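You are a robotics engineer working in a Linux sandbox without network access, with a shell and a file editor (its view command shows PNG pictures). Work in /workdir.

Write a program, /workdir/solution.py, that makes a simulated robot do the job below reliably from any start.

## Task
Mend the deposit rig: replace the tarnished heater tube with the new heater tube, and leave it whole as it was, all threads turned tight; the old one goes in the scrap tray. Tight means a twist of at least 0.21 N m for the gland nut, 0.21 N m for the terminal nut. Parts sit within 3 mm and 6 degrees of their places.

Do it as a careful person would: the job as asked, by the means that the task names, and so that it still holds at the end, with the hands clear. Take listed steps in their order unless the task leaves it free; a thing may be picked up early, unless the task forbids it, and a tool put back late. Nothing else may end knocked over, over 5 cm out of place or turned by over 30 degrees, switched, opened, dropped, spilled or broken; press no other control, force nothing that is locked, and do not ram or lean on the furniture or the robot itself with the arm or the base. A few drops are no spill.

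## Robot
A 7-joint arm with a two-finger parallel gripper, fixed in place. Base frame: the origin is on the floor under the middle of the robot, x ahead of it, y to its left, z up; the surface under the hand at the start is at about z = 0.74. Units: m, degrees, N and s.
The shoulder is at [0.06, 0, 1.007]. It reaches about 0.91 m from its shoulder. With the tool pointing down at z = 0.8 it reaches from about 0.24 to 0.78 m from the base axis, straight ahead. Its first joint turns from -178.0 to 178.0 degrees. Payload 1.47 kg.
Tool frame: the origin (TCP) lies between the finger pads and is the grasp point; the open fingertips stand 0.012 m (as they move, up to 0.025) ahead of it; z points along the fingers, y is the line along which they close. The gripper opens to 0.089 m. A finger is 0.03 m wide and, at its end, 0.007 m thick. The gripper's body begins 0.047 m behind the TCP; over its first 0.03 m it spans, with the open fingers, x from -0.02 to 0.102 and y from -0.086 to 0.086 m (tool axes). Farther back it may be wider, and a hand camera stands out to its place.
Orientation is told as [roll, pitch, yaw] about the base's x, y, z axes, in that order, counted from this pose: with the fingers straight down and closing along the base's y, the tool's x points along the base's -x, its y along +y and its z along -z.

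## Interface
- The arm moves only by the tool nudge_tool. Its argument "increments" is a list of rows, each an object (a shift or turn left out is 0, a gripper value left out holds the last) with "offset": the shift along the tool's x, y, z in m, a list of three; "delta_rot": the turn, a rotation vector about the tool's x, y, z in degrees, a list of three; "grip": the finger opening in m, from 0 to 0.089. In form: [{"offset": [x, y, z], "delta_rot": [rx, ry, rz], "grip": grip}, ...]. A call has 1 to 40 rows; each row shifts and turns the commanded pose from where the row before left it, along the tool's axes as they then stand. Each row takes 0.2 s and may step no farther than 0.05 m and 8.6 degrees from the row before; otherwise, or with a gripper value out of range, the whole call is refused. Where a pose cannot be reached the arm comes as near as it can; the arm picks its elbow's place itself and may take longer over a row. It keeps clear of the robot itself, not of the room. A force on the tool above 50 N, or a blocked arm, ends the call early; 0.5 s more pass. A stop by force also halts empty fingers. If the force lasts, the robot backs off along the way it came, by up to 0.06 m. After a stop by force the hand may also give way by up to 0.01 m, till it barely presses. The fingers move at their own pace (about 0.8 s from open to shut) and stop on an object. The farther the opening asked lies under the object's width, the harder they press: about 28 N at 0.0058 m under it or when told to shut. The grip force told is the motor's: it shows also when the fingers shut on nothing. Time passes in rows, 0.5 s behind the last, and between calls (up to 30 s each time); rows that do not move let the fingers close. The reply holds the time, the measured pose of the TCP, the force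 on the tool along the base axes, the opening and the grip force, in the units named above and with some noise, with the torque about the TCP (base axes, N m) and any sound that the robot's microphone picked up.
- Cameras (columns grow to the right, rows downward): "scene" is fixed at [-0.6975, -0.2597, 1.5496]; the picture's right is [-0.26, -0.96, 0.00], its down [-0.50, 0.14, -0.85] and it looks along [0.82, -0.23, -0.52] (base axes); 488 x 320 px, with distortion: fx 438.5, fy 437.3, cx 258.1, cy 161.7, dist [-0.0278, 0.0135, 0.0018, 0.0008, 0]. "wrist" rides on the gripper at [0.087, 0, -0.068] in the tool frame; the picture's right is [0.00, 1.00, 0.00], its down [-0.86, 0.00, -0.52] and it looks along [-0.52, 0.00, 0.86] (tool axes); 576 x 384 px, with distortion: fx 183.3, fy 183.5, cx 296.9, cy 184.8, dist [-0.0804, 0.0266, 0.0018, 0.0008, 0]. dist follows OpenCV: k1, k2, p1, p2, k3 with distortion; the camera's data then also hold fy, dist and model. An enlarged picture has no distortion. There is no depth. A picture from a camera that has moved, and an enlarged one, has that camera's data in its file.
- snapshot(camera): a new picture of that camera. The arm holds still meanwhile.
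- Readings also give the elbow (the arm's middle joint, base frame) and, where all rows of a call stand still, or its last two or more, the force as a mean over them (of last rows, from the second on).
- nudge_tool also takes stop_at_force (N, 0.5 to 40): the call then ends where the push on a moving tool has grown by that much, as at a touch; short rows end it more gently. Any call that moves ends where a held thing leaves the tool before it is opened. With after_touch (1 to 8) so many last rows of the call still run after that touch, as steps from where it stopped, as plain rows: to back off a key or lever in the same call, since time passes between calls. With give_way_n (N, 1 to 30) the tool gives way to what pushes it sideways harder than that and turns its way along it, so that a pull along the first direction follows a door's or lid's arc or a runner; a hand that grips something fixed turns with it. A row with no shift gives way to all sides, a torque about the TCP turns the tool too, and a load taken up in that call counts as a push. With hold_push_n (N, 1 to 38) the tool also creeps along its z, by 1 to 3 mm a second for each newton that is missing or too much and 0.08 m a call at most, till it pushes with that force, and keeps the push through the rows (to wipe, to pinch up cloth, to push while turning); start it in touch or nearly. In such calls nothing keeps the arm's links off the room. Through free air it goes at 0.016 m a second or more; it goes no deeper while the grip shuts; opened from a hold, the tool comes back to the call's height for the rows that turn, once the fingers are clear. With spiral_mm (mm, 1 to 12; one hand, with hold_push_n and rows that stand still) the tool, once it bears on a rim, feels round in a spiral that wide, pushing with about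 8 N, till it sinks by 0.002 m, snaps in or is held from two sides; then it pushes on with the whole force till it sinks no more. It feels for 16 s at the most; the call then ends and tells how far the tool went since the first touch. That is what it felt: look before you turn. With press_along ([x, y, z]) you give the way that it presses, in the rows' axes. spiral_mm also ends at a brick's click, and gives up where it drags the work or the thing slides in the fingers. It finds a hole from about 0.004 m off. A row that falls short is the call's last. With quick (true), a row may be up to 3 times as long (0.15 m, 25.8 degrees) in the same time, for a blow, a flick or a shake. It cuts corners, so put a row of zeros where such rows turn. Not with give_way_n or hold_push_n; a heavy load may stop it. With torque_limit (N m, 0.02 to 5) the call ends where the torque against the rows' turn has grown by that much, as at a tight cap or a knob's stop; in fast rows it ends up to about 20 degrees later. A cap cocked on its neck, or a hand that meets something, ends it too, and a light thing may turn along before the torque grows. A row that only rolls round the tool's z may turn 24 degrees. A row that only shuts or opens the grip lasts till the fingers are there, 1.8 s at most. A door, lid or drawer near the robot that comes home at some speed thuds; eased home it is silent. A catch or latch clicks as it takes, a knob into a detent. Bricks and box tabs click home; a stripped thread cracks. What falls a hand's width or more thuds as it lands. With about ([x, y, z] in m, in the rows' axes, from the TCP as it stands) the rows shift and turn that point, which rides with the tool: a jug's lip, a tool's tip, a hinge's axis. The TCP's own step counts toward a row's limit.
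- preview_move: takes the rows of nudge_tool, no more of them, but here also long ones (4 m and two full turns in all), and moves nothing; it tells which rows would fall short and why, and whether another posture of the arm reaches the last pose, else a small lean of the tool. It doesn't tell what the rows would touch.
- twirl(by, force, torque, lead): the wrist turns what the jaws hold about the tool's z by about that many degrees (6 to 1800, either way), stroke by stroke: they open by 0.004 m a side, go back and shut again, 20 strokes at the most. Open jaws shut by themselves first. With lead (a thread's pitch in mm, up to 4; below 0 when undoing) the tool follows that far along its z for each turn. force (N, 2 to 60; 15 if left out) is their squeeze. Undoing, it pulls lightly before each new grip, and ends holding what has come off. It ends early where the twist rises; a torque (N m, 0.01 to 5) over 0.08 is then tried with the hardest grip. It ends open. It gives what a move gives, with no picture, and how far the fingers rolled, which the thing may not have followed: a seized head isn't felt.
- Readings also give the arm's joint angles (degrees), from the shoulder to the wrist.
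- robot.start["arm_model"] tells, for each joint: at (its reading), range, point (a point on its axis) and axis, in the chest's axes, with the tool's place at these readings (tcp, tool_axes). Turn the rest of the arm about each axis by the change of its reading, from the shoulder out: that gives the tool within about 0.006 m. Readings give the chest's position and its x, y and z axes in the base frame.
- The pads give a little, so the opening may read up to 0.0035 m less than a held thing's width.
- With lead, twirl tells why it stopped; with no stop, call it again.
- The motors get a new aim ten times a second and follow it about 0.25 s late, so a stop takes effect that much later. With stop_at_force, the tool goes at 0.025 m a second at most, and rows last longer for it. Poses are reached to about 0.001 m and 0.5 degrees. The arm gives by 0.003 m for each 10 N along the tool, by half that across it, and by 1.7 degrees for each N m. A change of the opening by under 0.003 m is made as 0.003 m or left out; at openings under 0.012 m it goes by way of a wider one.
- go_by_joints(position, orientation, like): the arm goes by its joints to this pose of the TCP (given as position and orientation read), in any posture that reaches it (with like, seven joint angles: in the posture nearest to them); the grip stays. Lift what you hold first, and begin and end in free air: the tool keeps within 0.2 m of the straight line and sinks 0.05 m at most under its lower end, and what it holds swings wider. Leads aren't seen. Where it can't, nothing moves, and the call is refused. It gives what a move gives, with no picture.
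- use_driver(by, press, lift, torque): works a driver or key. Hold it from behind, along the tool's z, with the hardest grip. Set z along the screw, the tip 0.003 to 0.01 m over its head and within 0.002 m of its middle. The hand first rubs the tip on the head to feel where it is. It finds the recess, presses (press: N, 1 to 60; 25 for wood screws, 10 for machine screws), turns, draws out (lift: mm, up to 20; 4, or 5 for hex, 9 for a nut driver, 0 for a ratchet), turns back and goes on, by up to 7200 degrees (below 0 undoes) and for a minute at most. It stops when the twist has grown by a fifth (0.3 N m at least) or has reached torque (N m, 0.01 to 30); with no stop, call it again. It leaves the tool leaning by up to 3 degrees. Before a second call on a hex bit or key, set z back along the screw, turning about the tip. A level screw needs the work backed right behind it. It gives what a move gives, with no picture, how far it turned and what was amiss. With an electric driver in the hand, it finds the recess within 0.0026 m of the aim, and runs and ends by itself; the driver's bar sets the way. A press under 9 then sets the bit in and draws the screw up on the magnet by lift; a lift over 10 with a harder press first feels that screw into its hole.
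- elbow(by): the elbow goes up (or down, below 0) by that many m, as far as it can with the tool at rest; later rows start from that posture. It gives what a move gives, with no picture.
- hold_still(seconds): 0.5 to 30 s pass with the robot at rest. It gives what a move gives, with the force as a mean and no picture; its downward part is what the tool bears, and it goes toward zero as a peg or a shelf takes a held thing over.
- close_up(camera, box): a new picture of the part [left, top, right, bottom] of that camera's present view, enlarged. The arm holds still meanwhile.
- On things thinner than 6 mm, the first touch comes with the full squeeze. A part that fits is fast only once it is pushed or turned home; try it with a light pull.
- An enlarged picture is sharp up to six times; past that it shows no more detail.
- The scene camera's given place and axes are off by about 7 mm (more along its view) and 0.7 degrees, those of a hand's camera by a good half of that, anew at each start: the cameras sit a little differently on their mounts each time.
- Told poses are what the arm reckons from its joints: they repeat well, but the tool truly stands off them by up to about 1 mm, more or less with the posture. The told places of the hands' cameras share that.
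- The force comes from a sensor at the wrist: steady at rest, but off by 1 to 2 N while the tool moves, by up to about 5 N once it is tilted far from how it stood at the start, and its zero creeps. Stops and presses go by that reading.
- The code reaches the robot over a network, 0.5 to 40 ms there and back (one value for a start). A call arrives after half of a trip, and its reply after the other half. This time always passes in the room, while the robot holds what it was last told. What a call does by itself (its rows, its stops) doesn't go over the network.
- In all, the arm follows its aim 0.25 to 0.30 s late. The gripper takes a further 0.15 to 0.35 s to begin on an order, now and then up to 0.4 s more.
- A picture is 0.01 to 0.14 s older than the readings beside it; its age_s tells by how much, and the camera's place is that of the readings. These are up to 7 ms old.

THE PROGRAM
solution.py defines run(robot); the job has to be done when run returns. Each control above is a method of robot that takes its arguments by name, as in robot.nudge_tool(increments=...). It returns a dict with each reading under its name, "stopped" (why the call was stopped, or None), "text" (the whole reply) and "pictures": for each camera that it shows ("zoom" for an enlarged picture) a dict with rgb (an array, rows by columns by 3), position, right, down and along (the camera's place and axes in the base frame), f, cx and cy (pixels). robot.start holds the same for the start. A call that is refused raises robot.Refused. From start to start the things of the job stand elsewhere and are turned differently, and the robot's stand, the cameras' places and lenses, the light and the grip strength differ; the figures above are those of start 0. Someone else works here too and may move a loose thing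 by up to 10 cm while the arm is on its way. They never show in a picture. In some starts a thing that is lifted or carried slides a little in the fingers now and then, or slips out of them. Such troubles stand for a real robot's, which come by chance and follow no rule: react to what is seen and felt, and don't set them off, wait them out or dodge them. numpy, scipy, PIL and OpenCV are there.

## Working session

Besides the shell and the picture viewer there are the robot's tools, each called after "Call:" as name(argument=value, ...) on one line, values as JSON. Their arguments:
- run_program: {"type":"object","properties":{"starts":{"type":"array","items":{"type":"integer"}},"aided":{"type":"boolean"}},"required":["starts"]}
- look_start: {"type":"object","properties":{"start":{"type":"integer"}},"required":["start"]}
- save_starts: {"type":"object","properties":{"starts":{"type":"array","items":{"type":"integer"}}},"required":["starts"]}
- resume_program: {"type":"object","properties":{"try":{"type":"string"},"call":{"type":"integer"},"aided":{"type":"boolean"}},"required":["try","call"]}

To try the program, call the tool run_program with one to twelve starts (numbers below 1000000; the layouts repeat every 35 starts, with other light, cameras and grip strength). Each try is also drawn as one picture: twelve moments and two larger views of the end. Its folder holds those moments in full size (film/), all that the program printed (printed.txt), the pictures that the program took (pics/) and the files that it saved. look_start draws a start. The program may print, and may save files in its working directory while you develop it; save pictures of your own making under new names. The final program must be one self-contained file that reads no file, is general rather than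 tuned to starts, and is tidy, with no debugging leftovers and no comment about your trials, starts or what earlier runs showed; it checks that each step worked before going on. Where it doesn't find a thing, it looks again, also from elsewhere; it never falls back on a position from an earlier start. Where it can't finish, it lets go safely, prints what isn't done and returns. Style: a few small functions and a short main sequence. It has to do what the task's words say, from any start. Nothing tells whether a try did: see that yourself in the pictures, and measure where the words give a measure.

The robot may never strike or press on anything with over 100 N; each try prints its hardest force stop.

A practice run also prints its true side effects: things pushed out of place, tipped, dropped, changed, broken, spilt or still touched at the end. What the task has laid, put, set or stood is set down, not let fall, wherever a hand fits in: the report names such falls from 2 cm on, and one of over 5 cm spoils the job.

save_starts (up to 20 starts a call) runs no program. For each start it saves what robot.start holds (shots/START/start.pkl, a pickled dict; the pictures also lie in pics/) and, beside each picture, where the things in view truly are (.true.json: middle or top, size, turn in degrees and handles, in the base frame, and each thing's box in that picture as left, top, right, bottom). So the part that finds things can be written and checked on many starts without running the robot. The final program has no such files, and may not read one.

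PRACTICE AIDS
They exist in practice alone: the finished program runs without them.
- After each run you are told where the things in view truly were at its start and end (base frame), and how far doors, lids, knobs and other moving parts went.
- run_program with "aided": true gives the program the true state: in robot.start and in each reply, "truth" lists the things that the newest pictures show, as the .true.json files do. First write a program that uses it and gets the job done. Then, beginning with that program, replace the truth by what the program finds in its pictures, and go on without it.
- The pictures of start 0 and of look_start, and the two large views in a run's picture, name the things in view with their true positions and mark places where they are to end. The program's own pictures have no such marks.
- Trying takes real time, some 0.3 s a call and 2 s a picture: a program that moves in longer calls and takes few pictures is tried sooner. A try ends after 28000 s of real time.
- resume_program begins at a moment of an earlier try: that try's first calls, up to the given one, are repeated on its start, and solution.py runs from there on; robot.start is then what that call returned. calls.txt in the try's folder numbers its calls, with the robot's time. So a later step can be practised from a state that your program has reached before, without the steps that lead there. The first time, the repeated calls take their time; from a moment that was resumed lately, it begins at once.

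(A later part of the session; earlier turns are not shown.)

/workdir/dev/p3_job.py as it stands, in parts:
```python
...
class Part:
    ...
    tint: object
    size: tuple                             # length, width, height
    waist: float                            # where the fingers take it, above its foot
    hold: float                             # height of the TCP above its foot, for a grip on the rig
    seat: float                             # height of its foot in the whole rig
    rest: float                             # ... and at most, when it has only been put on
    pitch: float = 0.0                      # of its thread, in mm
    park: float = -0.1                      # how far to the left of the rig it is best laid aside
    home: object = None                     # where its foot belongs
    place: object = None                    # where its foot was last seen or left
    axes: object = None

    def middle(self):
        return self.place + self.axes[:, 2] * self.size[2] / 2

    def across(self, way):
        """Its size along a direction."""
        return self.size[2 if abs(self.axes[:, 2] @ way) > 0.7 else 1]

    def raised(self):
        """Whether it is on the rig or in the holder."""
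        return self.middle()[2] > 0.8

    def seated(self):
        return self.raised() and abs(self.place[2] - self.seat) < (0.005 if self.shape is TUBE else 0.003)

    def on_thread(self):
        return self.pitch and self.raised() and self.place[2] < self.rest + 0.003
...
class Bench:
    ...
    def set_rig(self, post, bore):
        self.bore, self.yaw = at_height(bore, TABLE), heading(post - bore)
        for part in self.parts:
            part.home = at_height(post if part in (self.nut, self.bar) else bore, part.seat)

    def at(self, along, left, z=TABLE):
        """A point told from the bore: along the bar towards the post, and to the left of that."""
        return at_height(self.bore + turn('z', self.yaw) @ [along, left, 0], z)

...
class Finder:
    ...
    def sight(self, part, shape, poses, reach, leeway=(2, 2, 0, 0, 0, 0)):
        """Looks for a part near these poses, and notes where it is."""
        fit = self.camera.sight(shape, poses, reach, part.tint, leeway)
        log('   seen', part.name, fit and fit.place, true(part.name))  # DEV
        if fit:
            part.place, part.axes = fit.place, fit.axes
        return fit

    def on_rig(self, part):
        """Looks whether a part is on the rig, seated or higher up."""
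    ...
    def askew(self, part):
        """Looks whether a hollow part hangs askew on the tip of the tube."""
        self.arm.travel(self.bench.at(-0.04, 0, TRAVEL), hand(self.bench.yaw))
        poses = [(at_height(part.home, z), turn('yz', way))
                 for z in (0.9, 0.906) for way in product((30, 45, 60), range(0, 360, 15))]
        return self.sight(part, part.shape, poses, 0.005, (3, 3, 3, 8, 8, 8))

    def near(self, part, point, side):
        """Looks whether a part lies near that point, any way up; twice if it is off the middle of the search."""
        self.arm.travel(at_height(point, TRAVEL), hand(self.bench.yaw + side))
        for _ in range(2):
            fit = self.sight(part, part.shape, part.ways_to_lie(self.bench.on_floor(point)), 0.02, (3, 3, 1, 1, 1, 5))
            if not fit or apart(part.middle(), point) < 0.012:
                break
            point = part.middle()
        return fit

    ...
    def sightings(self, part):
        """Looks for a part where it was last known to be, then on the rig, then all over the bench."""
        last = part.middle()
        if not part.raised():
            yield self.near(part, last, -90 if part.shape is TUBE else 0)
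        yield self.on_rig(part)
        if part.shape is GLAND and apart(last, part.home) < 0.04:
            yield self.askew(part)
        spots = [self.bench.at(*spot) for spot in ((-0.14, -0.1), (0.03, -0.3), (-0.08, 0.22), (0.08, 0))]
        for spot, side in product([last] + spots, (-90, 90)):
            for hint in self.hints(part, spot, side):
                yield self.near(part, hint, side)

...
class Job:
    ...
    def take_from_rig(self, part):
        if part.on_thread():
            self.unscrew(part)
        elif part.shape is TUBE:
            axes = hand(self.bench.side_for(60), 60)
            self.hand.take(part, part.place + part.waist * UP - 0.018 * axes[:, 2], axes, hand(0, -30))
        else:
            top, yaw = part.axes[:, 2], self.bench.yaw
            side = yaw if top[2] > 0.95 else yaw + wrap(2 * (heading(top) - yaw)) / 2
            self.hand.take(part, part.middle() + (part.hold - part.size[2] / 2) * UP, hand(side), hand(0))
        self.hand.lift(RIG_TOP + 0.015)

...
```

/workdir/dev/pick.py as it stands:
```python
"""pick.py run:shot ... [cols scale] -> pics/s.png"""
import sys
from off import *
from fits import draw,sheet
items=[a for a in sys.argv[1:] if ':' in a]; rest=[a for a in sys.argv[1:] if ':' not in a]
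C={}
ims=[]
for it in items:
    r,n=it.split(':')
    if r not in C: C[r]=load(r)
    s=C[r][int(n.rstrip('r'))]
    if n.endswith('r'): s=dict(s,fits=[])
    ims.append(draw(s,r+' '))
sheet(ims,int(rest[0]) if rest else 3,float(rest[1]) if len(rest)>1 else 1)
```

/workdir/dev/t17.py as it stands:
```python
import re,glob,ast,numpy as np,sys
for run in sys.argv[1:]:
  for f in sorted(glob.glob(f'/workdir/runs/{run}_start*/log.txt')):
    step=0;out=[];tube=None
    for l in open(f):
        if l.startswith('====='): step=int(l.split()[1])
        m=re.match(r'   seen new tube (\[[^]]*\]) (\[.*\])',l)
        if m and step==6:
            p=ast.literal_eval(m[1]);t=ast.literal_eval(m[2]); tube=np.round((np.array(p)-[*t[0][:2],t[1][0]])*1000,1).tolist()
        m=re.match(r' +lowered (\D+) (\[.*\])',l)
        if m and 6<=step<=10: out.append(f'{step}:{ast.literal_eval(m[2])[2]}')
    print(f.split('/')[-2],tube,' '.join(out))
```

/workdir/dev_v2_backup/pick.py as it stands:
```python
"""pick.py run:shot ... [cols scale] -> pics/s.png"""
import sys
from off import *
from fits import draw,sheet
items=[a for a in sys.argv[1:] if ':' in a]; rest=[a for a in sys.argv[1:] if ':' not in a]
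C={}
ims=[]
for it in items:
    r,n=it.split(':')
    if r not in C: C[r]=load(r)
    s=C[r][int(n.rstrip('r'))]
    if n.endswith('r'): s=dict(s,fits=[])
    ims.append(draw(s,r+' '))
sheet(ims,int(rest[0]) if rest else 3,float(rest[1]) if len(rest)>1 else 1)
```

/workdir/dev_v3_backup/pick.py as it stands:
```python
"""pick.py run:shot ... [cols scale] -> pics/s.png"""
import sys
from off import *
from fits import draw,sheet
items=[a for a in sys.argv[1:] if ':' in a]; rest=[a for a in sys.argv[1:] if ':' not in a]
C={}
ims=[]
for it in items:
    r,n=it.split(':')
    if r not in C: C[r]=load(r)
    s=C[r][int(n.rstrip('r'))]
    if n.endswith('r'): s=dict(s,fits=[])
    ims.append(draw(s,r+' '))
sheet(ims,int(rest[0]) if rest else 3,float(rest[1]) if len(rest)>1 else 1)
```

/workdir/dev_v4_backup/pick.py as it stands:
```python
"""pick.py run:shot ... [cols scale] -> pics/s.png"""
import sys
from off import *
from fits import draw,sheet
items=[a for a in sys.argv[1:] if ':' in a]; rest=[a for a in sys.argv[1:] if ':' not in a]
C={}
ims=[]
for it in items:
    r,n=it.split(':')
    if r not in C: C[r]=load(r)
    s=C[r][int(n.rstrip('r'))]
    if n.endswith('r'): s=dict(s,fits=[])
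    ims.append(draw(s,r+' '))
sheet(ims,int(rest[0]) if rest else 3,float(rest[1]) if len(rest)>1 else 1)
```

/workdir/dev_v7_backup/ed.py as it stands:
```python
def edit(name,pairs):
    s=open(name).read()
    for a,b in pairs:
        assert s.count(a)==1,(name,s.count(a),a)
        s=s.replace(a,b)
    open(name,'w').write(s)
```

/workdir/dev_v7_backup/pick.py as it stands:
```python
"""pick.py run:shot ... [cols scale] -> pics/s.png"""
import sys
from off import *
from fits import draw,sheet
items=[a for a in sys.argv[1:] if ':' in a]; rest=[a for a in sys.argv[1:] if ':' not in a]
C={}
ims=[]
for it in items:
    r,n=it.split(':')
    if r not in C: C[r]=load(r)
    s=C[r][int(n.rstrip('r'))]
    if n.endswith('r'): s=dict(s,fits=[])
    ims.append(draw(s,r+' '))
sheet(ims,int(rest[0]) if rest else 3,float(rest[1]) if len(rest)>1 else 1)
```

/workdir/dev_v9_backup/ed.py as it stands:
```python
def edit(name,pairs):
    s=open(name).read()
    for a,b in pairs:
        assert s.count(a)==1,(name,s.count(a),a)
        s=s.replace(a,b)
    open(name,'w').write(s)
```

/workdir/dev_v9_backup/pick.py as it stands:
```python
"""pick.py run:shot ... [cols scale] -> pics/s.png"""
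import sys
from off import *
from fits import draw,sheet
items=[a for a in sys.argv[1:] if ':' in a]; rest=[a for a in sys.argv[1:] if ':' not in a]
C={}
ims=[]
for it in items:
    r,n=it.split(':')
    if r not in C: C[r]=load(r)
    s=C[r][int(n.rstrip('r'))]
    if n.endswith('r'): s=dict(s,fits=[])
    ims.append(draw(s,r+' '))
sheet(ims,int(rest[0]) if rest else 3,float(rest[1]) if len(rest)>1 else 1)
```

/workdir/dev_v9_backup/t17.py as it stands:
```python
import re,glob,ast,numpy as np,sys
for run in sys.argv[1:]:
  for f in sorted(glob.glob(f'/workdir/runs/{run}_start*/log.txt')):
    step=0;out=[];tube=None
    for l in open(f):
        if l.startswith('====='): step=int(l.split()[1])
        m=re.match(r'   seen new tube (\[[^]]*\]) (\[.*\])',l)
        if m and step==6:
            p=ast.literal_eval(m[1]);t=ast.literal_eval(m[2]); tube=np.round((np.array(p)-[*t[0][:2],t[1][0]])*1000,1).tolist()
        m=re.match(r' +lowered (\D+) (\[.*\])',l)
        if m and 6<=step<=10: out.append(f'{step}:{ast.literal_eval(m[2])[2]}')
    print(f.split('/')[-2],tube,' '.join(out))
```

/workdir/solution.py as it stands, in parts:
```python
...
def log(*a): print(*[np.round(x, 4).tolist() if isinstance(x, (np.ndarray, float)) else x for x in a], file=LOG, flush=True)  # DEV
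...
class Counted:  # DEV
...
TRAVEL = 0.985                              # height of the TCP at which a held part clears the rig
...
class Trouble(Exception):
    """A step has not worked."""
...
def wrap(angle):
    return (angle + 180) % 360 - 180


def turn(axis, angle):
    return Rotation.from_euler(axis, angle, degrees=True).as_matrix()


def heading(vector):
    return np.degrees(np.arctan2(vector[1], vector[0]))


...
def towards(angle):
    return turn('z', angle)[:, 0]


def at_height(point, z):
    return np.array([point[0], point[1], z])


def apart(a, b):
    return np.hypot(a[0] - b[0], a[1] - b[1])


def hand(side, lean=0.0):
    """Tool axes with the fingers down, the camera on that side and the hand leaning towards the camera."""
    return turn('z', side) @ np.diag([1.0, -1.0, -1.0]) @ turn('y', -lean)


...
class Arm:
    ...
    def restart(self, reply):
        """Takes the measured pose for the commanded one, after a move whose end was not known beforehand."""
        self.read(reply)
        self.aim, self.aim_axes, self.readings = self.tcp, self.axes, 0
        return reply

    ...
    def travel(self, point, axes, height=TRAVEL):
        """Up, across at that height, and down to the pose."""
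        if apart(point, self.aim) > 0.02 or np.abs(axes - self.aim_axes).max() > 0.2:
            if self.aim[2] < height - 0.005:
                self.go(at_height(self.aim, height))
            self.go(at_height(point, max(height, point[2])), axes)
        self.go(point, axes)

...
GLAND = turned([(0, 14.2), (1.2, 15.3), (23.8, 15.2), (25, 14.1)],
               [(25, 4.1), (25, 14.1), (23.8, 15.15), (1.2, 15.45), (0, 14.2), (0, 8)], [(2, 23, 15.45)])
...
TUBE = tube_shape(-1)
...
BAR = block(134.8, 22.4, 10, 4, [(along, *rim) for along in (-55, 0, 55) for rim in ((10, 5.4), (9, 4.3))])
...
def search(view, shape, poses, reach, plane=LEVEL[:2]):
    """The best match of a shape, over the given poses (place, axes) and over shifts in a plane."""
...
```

```bash
cd /workdir && grep -v '^   \.' runs/035_start142/log.txt | cut -c1-260 | sed -n 1,70p
```

```text
===== 0 find the rig, the tray and the new tube call 1 t 1.1
white [0.9944, 1.0084, 0.9972]
rig guess 3.2694705 [0.562, -0.338, 0.74] 6.0474
      sight 2 0.7639 0.9447 [0.5646, -0.3302, 0.9021] z [0.0, 0.0, 1.0] yaw 0.0
calibrate [-0.4199, 0.0079, 1.1243, 5.2367, 1.1483, 0.8156, 565.0295, -329.9384] [0.75, 0.77, 0.79, 0.8, 0.82, 0.8] [-0.1, 0.0, 0.1, 0.0, 0.0, -0.4, -0.1, 0.0, 0.1, 0.1, -0.0, 0.1, 0.1, 0.0, 0.2, -0.1, -0.0, -0.1]
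      sight 9 0.6192 0.7278 [0.5652, -0.3297, 0.89] z [0.0, 0.0, 1.0] yaw 0.074
      sight 10 0.7042 None [0.5513, -0.5795, 0.74] z [0.0, 0.0, 1.0] yaw -89.7586
tray [[0.55, -0.58, 0.751], [0.74, 0.762], -90.0, 0]
      sight 12 0.7637 0.9788 [0.6859, -0.2438, 0.74] z [0.0, 0.0, 1.0] yaw 111.9754
holder [0.6838, -0.2425, 0.77] [[0.686, -0.244, 0.762], [0.74, 0.784], -68.0, 0]
      sight 13 0.7058 None [0.6947, -0.266, 0.744] z [0.0, 0.0, 1.0] yaw 0.0
   seen new tube [0.6947, -0.266, 0.744] [[0.695, -0.266, 0.824], [0.744, 0.905], -68.0, 0]
===== 1 take off the terminal nut call 44 t 81.4
      sight 14 0.7818 0.9533 [0.565, -0.3299, 0.9003] z [0.0, 0.0, 1.0] yaw 0.074
   seen terminal nut [0.565, -0.3299, 0.9003] [[0.565, -0.33, 0.908], [0.9, 0.917], 0.0, 0]
      plan 13 9 uv [-0.14, 0.04] side 85 lean 0 top 1 
      lowered terminal nut [0.3707, -0.2897, 0.7407]
===== 2 take off the bus bar call 65 t 302.8
      sight 15 0.7351 0.7299 [0.5656, -0.3297, 0.8907] z [0.0, 0.0, 1.0] yaw 0.0558
   seen bus bar [0.5656, -0.3297, 0.8907] [[0.565, -0.33, 0.895], [0.89, 0.9], 0.0, 0]
TROUBLE a move was stopped: stopped in row 3: the held thing left the tool
      sight 17 0.7259 0.4078 [0.5452, -0.3388, 0.7585] z [0.0434, -0.9976, 0.054] yaw 2.496
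   seen bus bar [0.5452, -0.3388, 0.7585] [[0.565, -0.329, 0.895], [0.89, 0.9], 2.0, 0]
      sight 18 0.7504 0.4052 [0.5238, -0.3397, 0.7586] z [0.0412, -0.9978, 0.0521] yaw 2.3534
   seen bus bar [0.5238, -0.3397, 0.7586] [[0.565, -0.329, 0.895], [0.89, 0.9], 2.0, 0]
===== 3 take off the gland nut call 86 t 346.1
      sight 19 0.2643 0.0327 [0.5111, -0.3303, 0.8566] z [0.0, 0.0, 1.0] yaw 0.1436
   seen gland nut None [[0.51, -0.33, 0.867], [0.855, 0.88], 0.0, 0]
      sight 20 0.3429 0.0392 [0.506, -0.3298, 0.8675] z [0.0, 0.0, 1.0] yaw 0.1436
   seen gland nut None [[0.51, -0.33, 0.867], [0.855, 0.88], 0.0, 0]
      sight 21 0.3539 0.1047 [0.5121, -0.335, 0.8986] z [0.1877, 0.8289, 0.527] yaw 76.4733
   seen gland nut None [[0.51, -0.33, 0.867], [0.855, 0.88], 0.0, 0]
   hints 22 [[0.5098, -0.293, 0.75]] [[0.51, -0.33, 0.867], [0.855, 0.88], 0.0, 0]
      sight 23 0.385 0.1467 [0.4887, -0.307, 0.7628] z [0.9512, 0.3074, 0.028] yaw 7.2476
   seen gland nut None [[0.51, -0.33, 0.867], [0.855, 0.88], 0.0, 0]
   hints 24 [[0.5102, -0.3699, 0.75]] [[0.51, -0.33, 0.867], [0.855, 0.88], 0.0, 0]
      sight 25 0.3532 0.2701 [0.4888, -0.354, 0.7627] z [0.9371, -0.3454, 0.0512] yaw -5.1756
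   seen gland nut None [[0.51, -0.33, 0.867], [0.855, 0.88], 0.0, 0]
   hints 26 [[0.4993, -0.5805, 0.75]] [[0.51, -0.33, 0.867], [0.855, 0.88], 0.0, 0]
      sight 27 0.4856 0.1782 [0.4994, -0.5634, 0.7554] z [0.9997, 0.0183, 0.0134] yaw 0.9591
   seen gland nut None [[0.51, -0.33, 0.867], [0.855, 0.88], 0.0, 0]
   hints 28 [[0.499, -0.5789, 0.75], [0.5846, -0.3202, 0.75]] [[0.51, -0.33, 0.867], [0.855, 0.88], 0.0, 0]
      sight 29 0.471 0.2183 [0.4995, -0.5881, 0.7551] z [0.9998, -0.0192, -0.0018] yaw 179.0181
   seen gland nut None [[0.51, -0.33, 0.867], [0.855, 0.88], 0.0, 0]
      sight 30 0.3886 0.0 [0.5536, -0.3302, 0.7544] z [0.9524, -0.3048, 0.0056] yaw -16.6879
   seen gland nut None [[0.51, -0.33, 0.867], [0.855, 0.88], 0.0, 0]
   hints 31 [] [[0.51, -0.33, 0.867], [0.855, 0.88], 0.0, 0]
   hints 32 [] [[0.51, -0.33, 0.867], [0.855, 0.88], 0.0, 0]
   hints 33 [] [[0.51, -0.33, 0.867], [0.855, 0.88], 0.0, 0]
   hints 34 [] [[0.51, -0.33, 0.867], [0.855, 0.88], 0.0, 0]
   hints 35 [[0.4653, -0.2923, 0.75]] [[0.51, -0.33, 0.867], [0.855, 0.88], 0.0, 0]
      sight 36 0.4166 0.0 [0.48, -0.2813, 0.755] z [-0.9903, 0.1387, -0.0009] yaw -8.1243
   seen gland nut None [[0.51, -0.33, 0.867], [0.855, 0.88], 0.0, 0]
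   hints 37 [[0.4642, -0.3698, 0.75]] [[0.51, -0.33, 0.867], [0.855, 0.88], 0.0, 0]
      sight 38 0.4831 0.0 [0.4601, -0.3612, 0.755] z [0.9999, -0.0051, -0.0161] yaw 179.8352
   seen gland nut None [[0.51, -0.33, 0.867], [0.855, 0.88], 0.0, 0]
TROUBLE the gland nut was not found
      sight 40 0.2872 0.0335 [0.5109, -0.33, 0.8564] z [0.0, 0.0, 1.0] yaw 0.1436
   seen gland nut None [[0.51, -0.33, 0.867], [0.855, 0.88], 0.0, 0]
      sight 41 0.3317 0.0401 [0.5072, -0.3298, 0.8685] z [0.0, 0.0, 1.0] yaw 0.1436
   seen gland nut None [[0.51, -0.33, 0.867], [0.855, 0.88], 0.0, 0]
      sight 42 0.3637 0.0691 [0.5147, -0.3318, 0.8996] z [0.1531, 0.6694, 0.727] yaw 75.1724
   seen gland nut None [[0.51, -0.33, 0.867], [0.855, 0.88], 0.0, 0]
   hints 43 [[0.5103, -0.2932, 0.75], [0.5931, -0.2916, 0.75]] [[0.51, -0.33, 0.867], [0.855, 0.88], 0.0, 0]
      sight 44 0.3456 0.127 [0.4884, -0.3071, 0.7628] z [0.9511, 0.2989, 0.0778] yaw 1.8401
   seen gland nut None [[0.51, -0.33, 0.867], [0.855, 0.88], 0.0, 0]
      sight 45 0.2591 0.0006 [0.5689, -0.3182, 0.7631] z [0.8549, 0.5177, 0.0328] yaw 14.2498
   seen gland nut None [[0.51, -0.33, 0.867], [0.855, 0.88], 0.0, 0]
   hints 46 [[0.5111, -0.3699, 0.75]] [[0.51, -0.33, 0.867], [0.855, 0.88], 0.0, 0]
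      sight 47 0.3639 0.2535 [0.5115, -0.3605, 0.7624] z [-0.9457, 0.325, -0.0094] yaw -15.7042
```

View /workdir/runs/035_start142/film.png

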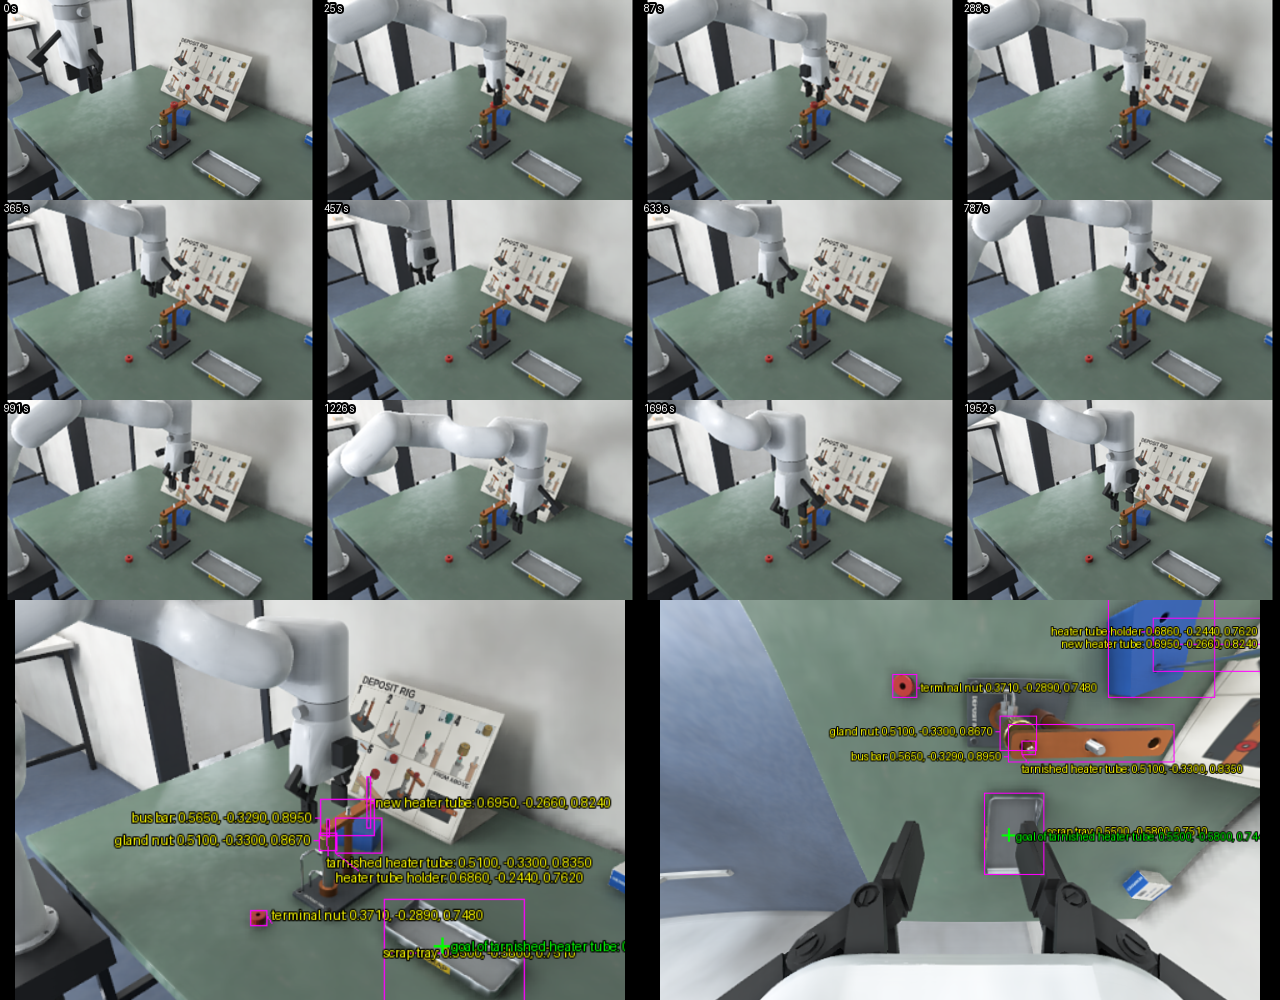

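```bash
cd /workdir && cat dev/x_drop.py dev/x_perch.py dev/build.py; for r in 025 026 027 029 032 035; do for d in runs/${r}_start*; do awk -v d=$d '/^=====/{step=$0} /left the tool/ && /^   \./ {print d, substr(step,7,34), "|", $4,$5,$6,$7,$8,$9, "|", prev} /^   \./{prev=$4" "$5" "$6" "$7}' $d/log.txt; done; done | cut -c1-220
```

```text
# ---- forced drops (dev harness)
import random
P_DROP = 0.5
_run, _attempt = run, attempt
ARMED = {'rows': None, 'job': None}
def _nudge(self, **kw):
    job = ARMED['job']
    rows = kw['increments']
    if job and ARMED['rows'] is not None and job.hand.part is not None and 'offset' in rows[0] and kw.get('stop_at_force') in (None, 15):
        k = ARMED['rows']
        if k < len(rows):
            ARMED['rows'] = None
            rows = [dict(r) for r in rows[:k + 2]]
            rows[k]['grip'] = job.hand.part.size[1] + 0.010
            self.calls += 2
            self.r.nudge_tool(increments=rows)
            job.arm.restart(self.r.nudge_tool(increments=[{'grip': 0.0}]))
            u = (job.arm.tcp - job.bench.bore) @ turn('z', job.bench.yaw)
            log('DROP', job.hand.part.name, 'at uv', u[:2], 'z', job.arm.tcp[2])
            raise Trouble('forced drop')
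        ARMED['rows'] = k - len(rows)
    self.calls += 1
    return self.r.nudge_tool(**kw)
Counted.nudge_tool = _nudge
def attempt(job, step):
    ARMED['job'] = job
    ARMED['rows'] = random.randint(2, 45) if random.random() < P_DROP else None
    return _attempt(job, step)
def run(robot):
    random.seed(int(sum(robot.start['joint angles']) * 1000 + robot.start['pictures']['wrist']['rgb'].sum()) + SEED)
    _run(robot)
SEED = 1


# ---- gland let go over the tube (dev harness)
import random
def run(robot):
    robot = Counted(robot); job = Job(robot); b = job.bench
    for done, (name, step) in enumerate(steps(job)[:4]):
        save(job, done, name); attempt(job, step)
    def spoil():
        job.find.part(b.gland); job.fetch(b.gland)
        r, a = random.uniform(0.001, 0.007), random.uniform(0, 360)
        job.hand.carry(at_height(b.gland.home + r * towards(a), 0.933), hand(b.side_for(job.hand.lean()), job.hand.lean()))
        job.arm.grip(0.04); job.arm.rest(); job.arm.grip(0.0); job.free_hand(); job.camera.overview()
        log('DROP gland', round(r * 1000), true('gland nut'))
    def back():
        job.find.part(b.gland)
        log('FOUND', b.gland.middle(), b.gland.axes[:, 2], true('gland nut'))
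        if b.gland.on_thread() or not b.gland.raised():
            return job.take_off(b.gland)
        job.fetch(b.gland); job.put_on(at_height(b.gland.home, RIG_TOP), b.gland.home); job.take_off(b.gland)
    for k in range(4):
        save(job, 20 + k, 'perch'); attempt(job, spoil)
        if not attempt(job, back): break
import sys,re
mode=sys.argv[1] if len(sys.argv)>1 else 'dev'
src=''.join(open(f'/workdir/dev/{n}.py').read() for n in ('p1_motion','p2_vision','p3_job'))
if mode=='final':
    src=''.join(l for l in src.splitlines(True) if not l.rstrip().endswith('# DEV'))
for extra in sys.argv[2:]: src+=open(extra).read()
open('/workdir/solution.py','w').write(src)
runs/025_start38  | [0.5116, -0.1313, 1.0819] [-0.1, -0.1, -179.6] | [0.5112, 0.07, 1.0771] [0.0,
runs/025_start40  | [0.3435, 0.3775, 1.0806] [0.1, 0.0, -134.7] | [0.4533, 0.2683, 1.0802] [0.1,
runs/025_start41  | [0.3952, -0.3262, 1.081] [0.0, 0.1, 135.7] | [0.2696, -0.4551, 1.0808] [0.0,
runs/025_start43  | [0.4164, 0.3761, 1.0806] [0.0, -0.1, -134.6] | [0.5597, 0.235, 1.076] [0.0,
runs/026_start6 3 take off the gland nut call 81 t | [0.3807, -0.3546, 0.9706] [-0.4, 0.5, 134.2] | [0.4809, -0.3817, 0.9699] [-0.8,
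runs/026_start6 3 take off the gland nut call 81 t | [0.3807, -0.3546, 0.9706] [-0.4, 0.5, 134.2] | [0.3807, -0.3546, 0.9706] [-0.4,
runs/026_start6 8 put back the gland nut call 217  | [0.3271, -0.3459, 0.8005] [0.0, -17.1, 45.3] | [0.3271, -0.3449, 0.7906] [-0.2,
runs/027_start1 7 put back the insulator bush call | [0.412, 0.2759, 0.7712] [-0.2, -29.9, 64.0] | [0.412, 0.2758, 0.771] [-0.2,
runs/029_start51 2 take off the bus bar call 59 t 2 | [0.3702, -0.4355, 0.9589] [0.0, 0.1, 179.9] | [0.566, -0.2298, 0.9564] [0.0,
runs/032_start106 9 put back the bus bar call 237 t  | [0.4172, 0.2496, 0.7872] [0.0, 0.1, -134.7] | [0.4169, 0.2488, 0.767] [0.0,
runs/032_start111 1 take off the terminal nut call 4 | [0.387, -0.2789, 0.828] [0.2, -0.1, -99.4] | [0.3861, -0.2785, 0.9603] [-0.2,
runs/032_start111 6 fit the new tube call 168 t 632. | [0.4828, -0.3821, 0.9408] [-0.1, -0.1, 135.0] | [0.4827, -0.3817, 1.0141] [-0.1,
runs/032_start87 3 take off the gland nut call 81 t | [0.4104, -0.3815, 0.9371] [-0.3, 0.0, -75.4] | [0.4103, -0.3813, 0.8986] [-0.3,
runs/032_start87 3 take off the gland nut call 81 t | [0.4099, -0.3827, 0.9295] [0.1, 0.0, -75.3] | [0.4099, -0.3827, 0.8988] [0.1,
runs/032_start87 4 take off the insulator bush call | [0.2985, -0.3918, 0.964] [0.2, -0.1, 135.2] | [0.4104, -0.3817, 0.9633] [0.2,
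runs/032_start88 8 put back the gland nut call 203  | [0.4697, -0.0431, 0.9597] [0.0, -0.3, -179.9] | [0.4197, -0.0794, 0.9597] [0.0,
runs/032_start89 6 fit the new tube call 148 t 583. | [0.5827, -0.2492, 1.079] [-0.1, 0.0, 176.2] | [0.6524, -0.1607, 1.0797] [0.2,
runs/032_start89 6 fit the new tube call 148 t 583. | [0.5827, -0.2492, 1.079] [-0.1, 0.0, 176.2] | [0.5827, -0.2492, 1.079] [-0.1,
runs/032_start89 6 fit the new tube call 148 t 583. | [0.6155, -0.3075, 0.9592] [0.0, 17.0, -160.2] | [0.6999, -0.1785, 0.9584] [0.0,
runs/035_start142 2 take off the bus bar call 65 t 3 | [0.5653, -0.33, 0.938] [0.0, -0.1, -179.7] | [0.5656, -0.3302, 0.917] [0.0,
```

```bash
cd /workdir && python dev/t17.py 035 2>&1 | tail -20; for s in 145 148 154; do echo == $s; grep -v '^   \.' runs/035_start$s/log.txt | grep -B4 -A9 TROUBLE | cut -c1-250; done
```

```text
035_start142 None 
035_start144 [0.6, 1.4, 1.5] 6:0.7538 7:0.9151 7:0.8606 8:0.8616 9:0.8901 10:0.9079
035_start145 [0.4, 0.1, 1.0] 6:0.754 7:0.8606 8:0.8616 9:0.8905 10:0.9078
035_start146 [0.9, 0.4, 1.2] 6:0.7539 7:0.8601 8:0.861 9:0.8901 10:0.9134 10:0.9073
035_start147 [-0.1, 0.5, 1.0] 6:0.7539 7:0.8632 7:0.8589 8:0.8612 9:0.8901 10:0.9076
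035_start148 [0.6, 1.5, 2.0] 6:0.7537 7:0.7334 7:0.8646 8:0.8612 9:0.9075 9:0.8904 10:0.9079
035_start149 [0.6, -0.3, 1.0] 6:0.7538 7:0.8627 7:0.8589 8:0.8612 9:0.9103 9:0.8899 10:0.9078
035_start151 [0.7, 0.3, 0.9] 6:0.754 7:0.8599 8:0.8611 9:0.8904 10:0.9075
035_start152 [0.4, 0.1, 0.7] 6:0.8002 6:0.7536 7:0.8602 8:0.8612 9:0.8902 10:0.9079
035_start153 [0.4, 1.2, 2.0] 6:0.7538 7:0.8598 8:0.8616 9:0.9142 9:0.8907 10:0.9078
035_start154 [0.4, -0.9, 0.9] 6:0.7539 7:0.8629 7:0.8587 8:0.8615 9:0.8906 10:0.9075
035_start155 [0.6, -0.7, 0.4] 6:0.7614 7:0.8602 8:0.8612 9:0.8903 10:0.9134 10:0.9077
== 145
===== 9 put back the bus bar call 235 t 857.0
      sight 33 0.8517 0.9516 [0.4509, 0.2116, 0.7394] z [0.025, -0.007, 0.9997] yaw 44.6421
   seen bus bar [0.4509, 0.2116, 0.7394] [[0.451, 0.212, 0.745], [0.74, 0.75], 45.0, 0]
      plan 0 0 uv [-0.139, -0.24] side 0 lean 0 top 1 ready
TROUBLE the bus bar is not in the fingers
      sight 35 0.5161 0.5442 [0.4286, 0.1924, 0.7508] z [0.7023, -0.7113, 0.0286] yaw 44.6506
   seen bus bar [0.4286, 0.1924, 0.7508] [[0.384, 0.151, 0.745], [0.74, 0.75], 45.0, 0]
      sight 36 0.6003 0.4896 [0.4224, 0.1588, 0.751] z [-0.7008, 0.7128, -0.0278] yaw -135.4918
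   seen bus bar [0.4224, 0.1588, 0.751] [[0.384, 0.151, 0.745], [0.74, 0.75], 45.0, 0]
      plan 150 150 uv [-0.196, -0.253] side 0 lean 0 top 0 
TROUBLE the fingers met something at the bus bar
      sight 38 0.8164 0.3722 [0.3979, 0.1343, 0.7508] z [-0.6987, 0.7154, 0.0065] yaw -135.6759
   seen bus bar [0.3979, 0.1343, 0.7508] [[0.384, 0.151, 0.745], [0.74, 0.75], 45.0, 0]
      sight 39 0.8484 0.9627 [0.3841, 0.1504, 0.74] z [0.0107, -0.0026, 0.9999] yaw 44.4421
   seen bus bar [0.3841, 0.1504, 0.74] [[0.384, 0.151, 0.745], [0.74, 0.75], 45.0, 0]
      plan 0 0 uv [-0.23, -0.237] side 0 lean 0 top 1 ready
      hold 40 bus bar 0.8149 was [-0.1341, -0.0, 26.853] is [0.3269, 0.0986, 26.3493] z [0.0067, 0.0015, -1.0] [0.4214, 0.5192, 0.9336] [[0.421, 0.52, 0.938], [0.933, 0.943], 44.0, 0]
      lowered bus bar [0.4214, 0.5193, 0.8905]
      sight 41 0.7037 0.7079 [0.4215, 0.5197, 0.8908] z [0.0, 0.0, 1.0] yaw 43.9722
   seen bus bar [0.4215, 0.5197, 0.8908] [[0.421, 0.52, 0.895], [0.89, 0.9], 44.0, 0]
== 148
      sight 26 0.7428 0.8896 [0.5084, 0.2276, 0.74] z [0.005, -0.0162, 0.9999] yaw 0.0081
   seen insulator bush [0.5084, 0.2276, 0.74] [[0.509, 0.226, 0.748], [0.74, 0.757], 45.0, 0]
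      plan 2 0 uv [-0.14, -0.169] side -45 lean 0 top 1 ready
      hold 27 insulator bush 0.2923 was [-0.1643, 0.0, 30.2252] is [9.633, 0.0845, 32.5354] z [0.2883, -0.0, -0.9575] [0.4945, 0.4526, 0.9317] [[0.488, 0.445, 0.981], [0.973, 0.99], 90.0, 0]
TROUBLE the insulator bush is not seen in the fingers
      plan 8 8 uv [-0.14, -0.17] side 0 lean 0 top 1 
      lowered insulator bush [0.5094, 0.2276, 0.7334]
      sight 29 0.7095 0.9044 [0.5066, 0.2321, 0.7479] z [0.7058, -0.7083, -0.015] yaw 132.922
   seen insulator bush [0.5066, 0.2321, 0.7479] [[0.513, 0.225, 0.747], [0.737, 0.758], 45.0, 90]
      plan 14 10 uv [-0.138, -0.184] side -90 lean 17 top 0 ready
      hold 30 insulator bush 0.7724 was [-10.8637, 0.0, 26.0992] is [-10.6051, 0.1347, 26.7491] z [0.9536, -0.0025, -0.301] [0.4869, 0.4472, 0.9333] [[0.487, 0.447, 0.942], [0.934, 0.951], -124.0, 1]
      lowered insulator bush [0.4878, 0.4459, 0.8646]
      sight 31 0.661 0.9307 [0.4874, 0.4459, 0.8566] z [0.0, 0.0, 1.0] yaw 45.0812
   seen insulator bush [0.4874, 0.4459, 0.8566] [[0.488, 0.446, 0.865], [0.857, 0.874], -124.0, 0]
== 154
===== 7 put back the insulator bush call 176 t 656.5
      sight 26 0.7337 0.8983 [0.1912, -0.4733, 0.74] z [-0.003, -0.0028, 1.0] yaw -0.0027
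   seen insulator bush [0.1912, -0.4733, 0.74] [[0.191, -0.473, 0.748], [0.74, 0.757], -45.0, 0]
      plan 0 0 uv [-0.14, -0.17] side 0 lean 0 top 1 ready
TROUBLE the insulator bush is not in the fingers
      sight 28 0.1256 0.0 [0.2017, -0.4552, 0.7475] z [0.9873, 0.1588, -0.0005] yaw -170.5809
   seen insulator bush None [[0.159, -0.384, 0.748], [0.74, 0.757], -45.0, 0]
      sight 29 0.5086 0.0 [0.4128, -0.4554, 0.8544] z [0.0, 0.0, 1.0] yaw -45.0957
   seen insulator bush None [[0.159, -0.384, 0.748], [0.74, 0.757], -45.0, 0]
      sight 30 0.347 0.0 [0.4117, -0.4544, 0.8616] z [0.0, 0.0, 1.0] yaw -45.0957
   seen insulator bush None [[0.159, -0.384, 0.748], [0.74, 0.757], -45.0, 0]
   hints 31 [[0.1601, -0.3841, 0.75]] [[0.159, -0.384, 0.748], [0.74, 0.757], -45.0, 0]
      sight 32 0.7328 0.9139 [0.1589, -0.3843, 0.7399] z [-0.007, -0.0108, 0.9999] yaw -0.0224
   seen insulator bush [0.1589, -0.3843, 0.7399] [[0.159, -0.384, 0.748], [0.74, 0.757], -45.0, 0]
```

```bash
cd /workdir && python dev/pick.py 035_start148:26 035_start148:27 035_start148:28 035_start148:29 2 1; awk '/===== 7/,/sight 29/' runs/035_start148/log.txt | cut -c1-230
```

```text
===== 7 put back the insulator bush call 180 t 781.5
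   .  t 782.3 [0.4869, 0.4459, 0.9847] [-0.2, 0.0, -135.2] F [-0.6, 0.2, 0.0] T [-0.02, -0.12, 0.01] w 0.018 0.1 q [21, 34, 38, 73, -20, 79, 12]  
   .  t 784.3 [0.5083, 0.2265, 0.9848] [-0.2, 0.1, -135.2] F [-0.6, -0.3, 0.3] T [0.06, -0.09, 0.0] w 0.018 0.1 q [-7, 7, 35, 107, -4, 67, -15]  
   .  t 785.1 [0.5085, 0.2272, 0.985] [-0.2, 0.0, -135.2] F [-0.2, 0.0, 0.3] T [0.01, -0.06, 0.0] w 0.018 0.0 q [-6, 7, 35, 107, -4, 67, -15]  
   .  t 786.1 [0.5085, 0.2272, 0.985] [-0.1, 0.0, -135.2] F [-0.3, 0.1, 0.5] T [0.0, -0.07, 0.0] w 0.018 0.1 q [-6, 7, 35, 107, -4, 67, -15]  
      sight 26 0.7428 0.8896 [0.5084, 0.2276, 0.74] z [0.005, -0.0162, 0.9999] yaw 0.0081
   seen insulator bush [0.5084, 0.2276, 0.74] [[0.509, 0.226, 0.748], [0.74, 0.757], 45.0, 0]
      plan 2 0 uv [-0.14, -0.169] side -45 lean 0 top 1 ready
   .  t 791.1 [0.5085, 0.2272, 0.985] [-0.2, 0.0, -134.7] F [-0.6, -0.1, 0.8] T [0.03, -0.11, 0.01] w 0.0308 0.0 q [-6, 7, 35, 107, -4, 67, -15]  
   .  t 792.8 [0.5081, 0.2278, 0.9848] [-0.2, 0.0, 179.9] F [-0.7, 0.0, 0.5] T [0.01, -0.13, 0.0] w 0.0308 0.1 q [-3, 6, 32, 107, -4, 67, 30]  
   .  t 793.8 [0.5087, 0.2278, 0.9447] [-0.1, 0.0, 179.8] F [-0.6, -0.1, 0.2] T [0.04, -0.11, 0.01] w 0.0308 0.1 q [-3, 9, 31, 112, -5, 61, 31]  
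   .  t 801.4 [0.5086, 0.2278, 0.7703] [-0.1, 0.0, 179.9] F [-0.6, 0.1, 0.4] T [0.0, -0.11, 0.01] w 0.0308 0.0 q [0, 27, 27, 120, -20, 37, 41]  
   .  t 802.8 [0.5086, 0.2277, 0.7702] [-0.1, 0.0, 179.9] F [-0.5, 0.2, 0.4] T [-0.01, -0.11, 0.01] w 0.0144 27.7 q [0, 27, 27, 120, -20, 37, 41]  
   .  t 804.2 [0.5085, 0.2274, 0.7902] [-0.2, 0.0, 179.9] F [-0.5, 0.0, -0.1] T [0.01, -0.1, 0.0] w 0.0144 27.9 q [-1, 24, 28, 120, -18, 39, 39]  
   .  t 807.3 [0.5085, 0.2278, 0.9643] [-0.1, -0.1, 179.9] F [-0.3, -0.1, 0.6] T [0.04, -0.08, -0.01] w 0.0144 28.4 q [-4, 8, 33, 110, -4, 64, 30]  
   .  t 811.1 [0.488, 0.4457, 0.9641] [0.1, 0.2, -134.9] F [0.0, 0.2, 0.1] T [-0.01, -0.04, -0.01] w 0.014 27.6 q [18, 36, 41, 76, -23, 76, 14]  
   .  t 811.9 [0.4875, 0.4458, 0.9642] [0.1, 0.2, -134.9] F [-0.4, -0.3, 0.5] T [0.06, -0.09, 0.0] w 0.0128 25.3 q [18, 36, 41, 76, -23, 76, 14]  
   .  t 812.9 [0.4875, 0.4458, 0.9642] [0.1, 0.2, -134.9] F [-0.4, -0.2, 0.3] T [0.05, -0.09, 0.0] w 0.0128 25.3 q [18, 36, 41, 76, -23, 76, 14]  
      hold 27 insulator bush 0.2923 was [-0.1643, 0.0, 30.2252] is [9.633, 0.0845, 32.5354] z [0.2883, -0.0, -0.9575] [0.4945, 0.4526, 0.9317] [[0.488, 0.445, 0.981], [0.973, 0.99], 90.0, 0]
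TROUBLE the insulator bush is not seen in the fingers
   .  t 816.3 [0.4875, 0.4458, 0.9642] [0.1, 0.2, -134.9] F [-0.4, -0.4, 0.7] T [0.07, -0.1, 0.0] w 0.0128 25.3 q [18, 36, 41, 76, -23, 76, 14]  
   .  t 817.3 [0.4875, 0.4458, 0.9642] [0.1, 0.2, -134.9] F [-0.4, -0.3, 0.7] T [0.06, -0.08, -0.01] w 0.0128 25.5 q [18, 36, 41, 76, -23, 76, 14]  
      plan 8 8 uv [-0.14, -0.17] side 0 lean 0 top 1 
   .  t 821.3 [0.5088, 0.2279, 0.9643] [0.1, 0.2, -134.9] F [-0.3, -0.3, -0.2] T [0.06, -0.08, 0.0] w 0.0128 25.2 q [-11, 8, 40, 110, -6, 64, -14]  
   .  t 824.2 [0.5087, 0.2276, 0.8052] [0.1, 0.2, -134.9] F [-0.6, 0.2, 0.3] T [-0.02, -0.12, 0.01] w 0.0128 26.1 q [-8, 24, 36, 120, -21, 42, -3]  
   .  t 828.1 [0.5094, 0.2277, 0.7636] [0.1, 0.2, -134.9] F [-0.7, -0.4, 1.1] T [0.08, -0.09, 0.01] w 0.0128 25.1 q [-5, 29, 32, 120, -26, 37, 0] STOP stopped in row 17: the force on the tool changed by as much as was asked 
      lowered insulator bush [0.5094, 0.2276, 0.7334]
   .  t 829.3 [0.5097, 0.2275, 0.765] [0.1, 0.2, -134.9] F [-0.3, -0.7, 3.3] T [0.01, -0.07, 0.02] w 0.0248 0.0 q [-5, 29, 32, 120, -26, 37, 0]  
   .  t 830.5 [0.5095, 0.2274, 0.8032] [0.1, 0.2, -134.9] F [-0.6, -0.4, 0.4] T [0.08, -0.12, 0.0] w 0.0248 0.1 q [-7, 24, 35, 120, -21, 42, -4]  
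   .  t 831.8 [0.5095, 0.2273, 0.8032] [0.1, 0.2, -134.9] F [-0.5, -0.5, 0.4] T [0.09, -0.1, -0.01] w 0.0408 0.0 q [-7, 24, 35, 120, -21, 42, -4]  
   .  t 833.6 [0.5084, 0.2273, 0.9849] [0.1, 0.2, -134.9] F [-0.3, -0.3, -0.1] T [0.07, -0.07, 0.0] w 0.0408 0.0 q [-12, 7, 41, 108, -5, 67, -14]  
   .  t 834.4 [0.5095, 0.229, 0.9844] [0.1, 0.2, -134.9] F [-0.4, -0.1, 0.0] T [0.04, -0.08, 0.0] w 0.0408 0.1 q [-12, 8, 41, 107, -5, 67, -14]  
   .  t 835.4 [0.5094, 0.2291, 0.9843] [0.1, 0.2, -134.9] F [-0.3, -0.3, 0.0] T [0.07, -0.07, 0.0] w 0.0408 0.0 q [-12, 8, 41, 107, -5, 67, -14]  
      sight 29 0.7095 0.9044 [0.5066, 0.2321, 0.7479] z [0.7058, -0.7083, -0.015] yaw 132.922
```

View /workdir/pics/s.png

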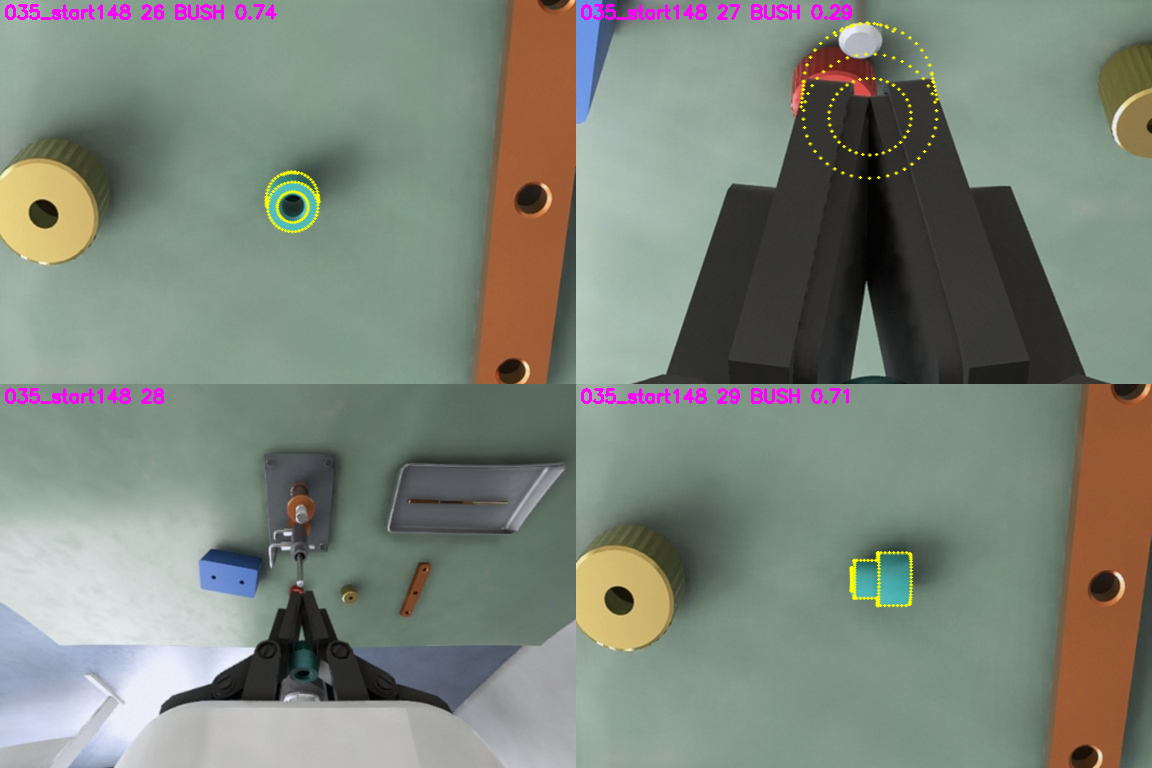

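```bash
cd /workdir/dev && python - <<'E'
from ed import edit
edit('p3_job.py',[
('''    home: object = None                     # where its foot belongs
''','''    home: object = None                     # where its foot belongs
    home_way: object = None                 # ... and the direction of its length there
'''),
('''    def seated(self):
        return self.raised() and abs(self.place[2] - self.seat) < (0.005 if self.shape is TUBE else 0.003)
''','''    def seated(self):
        in_line = self.shape is not BAR or abs(self.axes[:, 0] @ self.home_way) > 0.99
        return self.raised() and in_line and abs(self.place[2] - self.seat) < (0.005 if self.shape is TUBE else 0.003)
'''),
('''            part.home = at_height(post if part in (self.nut, self.bar) else bore, part.seat)
''','''            part.home = at_height(post if part in (self.nut, self.bar) else bore, part.seat)
            part.home_way = towards(self.yaw)
'''),
('''        """Looks whether a hollow part hangs askew on the tip of the tube."""
        self.arm.travel(self.bench.at(-0.04, 0, TRAVEL), hand(self.bench.yaw))
        poses = [(at_height(part.home, z), turn('yz', way))
                 for z in (0.9, 0.906) for way in product((30, 45, 60), range(0, 360, 15))]
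        return self.sight(part, part.shape, poses, 0.005, (3, 3, 3, 8, 8, 8))
''','''        """Looks whether the gland nut hangs askew on the tip of the tube, or the bar on its stud."""
        self.arm.travel(self.bench.at(-0.04, 0, TRAVEL), hand(self.bench.yaw))
        if part.shape is BAR:
            ways = product((0.89, 0.9, 0.91), [0], range(0, 180, 2))
        else:
            ways = product((0.9, 0.906), (30, 45, 60), range(0, 360, 15))
        poses = [(at_height(part.home, z), turn('yz', way)) for z, *way in ways]
        return self.sight(part, part.shape, poses, 0.005, (3, 3, 3, 8, 8, 8))
'''),
('''        """Looks whether a part lies near that point, any way up; twice if it is off the middle of the search."""
        self.arm.travel(at_height(point, TRAVEL), hand(self.bench.yaw + side))
        for _ in range(2):
''','''        """Looks whether a part lies near that point, any way up; again while it is off the middle of the search."""
        self.arm.travel(at_height(point, TRAVEL), hand(self.bench.yaw + side))
        for _ in range(5):
'''),
('''        """Looks for a part where it was last known to be, then on the rig, then all over the bench."""
        last = part.middle()
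        if not part.raised():
            yield self.near(part, last, -90 if part.shape is TUBE else 0)
        yield self.on_rig(part)
        if part.shape is GLAND and apart(last, part.home) < 0.04:
            yield self.askew(part)
        spots = [self.bench.at(*spot) for spot in ((-0.14, -0.1), (0.03, -0.3), (-0.08, 0.22), (0.08, 0))]
''','''        """Looks for a part on the rig and where it was last known to be, the nearer first, then all over the bench."""
        bench, last = self.bench, part.middle()
        at_rig = apart(last, part.home) < 0.04
        looks = [] if part is bench.old and bench.new.seated() else [partial(self.on_rig, part)]
        if at_rig and part.shape in (GLAND, BAR):
            looks.append(partial(self.askew, part))
        if not part.raised():
            looks.insert(len(looks) if at_rig else 0, partial(self.near, part, last, -90 if part.shape is TUBE else 0))
        for look in looks:
            yield look()
        spots = [bench.at(*spot) for spot in ((-0.14, -0.1), (0.03, -0.3), (-0.08, 0.22), (0.08, 0))]
'''),
('''            top, yaw = part.axes[:, 2], self.bench.yaw
            side = yaw if top[2] > 0.95 else yaw + wrap(2 * (heading(top) - yaw)) / 2
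''','''            top, yaw = part.axes[:, 2], self.bench.yaw
            way = part.axes[:, 0] if part.shape is BAR else top if top[2] < 0.95 else part.home_way
            side = yaw + wrap(2 * (heading(way) - yaw)) / 2
'''),
])
E
cat > x_near.py <<'E'


# ---- forced drops over the rig (dev harness)
import random
P_DROP = 0.6
_run, _attempt = run, attempt
ARMED = {'rows': None, 'job': None}
def _nudge(self, **kw):
    job = ARMED['job']
    rows = kw['increments']
    if job and ARMED['rows'] is not None and job.hand.part is not None and 'offset' in rows[0] and job.arm.reply['grasp_force'] > 10:
        p, a = job.arm.aim, job.arm.aim_axes
        for k, r in enumerate(rows):
            p = p + a @ r['offset']; a = a @ Rotation.from_rotvec(r['delta_rot'], degrees=True).as_matrix()
            foot = p + a @ job.hand.offset
            if apart(foot, job.hand.part.home) < 0.03 and foot[2] > job.hand.part.rest + 0.004:
                ARMED['rows'] -= np.linalg.norm(r['offset'])
                if ARMED['rows'] < 0:
                    ARMED['rows'] = None
                    rows = [dict(r) for r in rows[:k + 1]]
                    rows[k]['grip'] = job.hand.part.size[1] + 0.010
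                    self.calls += 2
                    self.r.nudge_tool(increments=rows)
                    job.arm.restart(self.r.nudge_tool(increments=[{'grip': 0.0}]))
                    u = (foot - job.hand.part.home) @ turn('z', job.bench.yaw)
                    log('DROP', job.hand.part.name, 'foot off home', u)
                    raise Trouble('forced drop')
    self.calls += 1
    return self.r.nudge_tool(**kw)
Counted.nudge_tool = _nudge
def attempt(job, step):
    ARMED['job'] = job
    part = getattr(step, 'args', [None])[0]
    way = 0.2 if part is None else 0.07 if part in (job.bench.gland, job.bench.bush) else 0.05
    ARMED['rows'] = random.uniform(0, way) if random.random() < (1 if part is job.bench.bar else P_DROP) else None
    return _attempt(job, step)
def run(robot):
    random.seed(int(sum(robot.start['joint angles']) * 1000 + robot.start['pictures']['wrist']['rgb'].sum()) + SEED)
    _run(robot)
SEED = 1
E
python build.py final && awk 'length>120' ../solution.py; python build.py dev x_near.py; cat brief.sh
```

```text
#!/bin/bash
# brief.sh RUN [start] : short story of each try
for d in /workdir/runs/$1_start${2:-*}; do echo "######## $d"; grep -E '^(=====|TROUBLE|DROP|      plan|      lowered)' $d/log.txt | sed -E 's/===== ([0-9]+) .* call ([0-9]+) t (.*)/=\1(c\2 t\3)/; s/^ +//; s/TROUBLE forced drop//; s/lowered [a-z ]+\[[^,]*,[^,]*, ([0-9.]+)\]/low \1/; s/awkward/awk/' | tr '\n' ';' | sed 's/;=/\n=/g; s/;;/;/g' | grep -E 'DROP|TROUBLE'; tail -1 $d/printed.txt; done
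```

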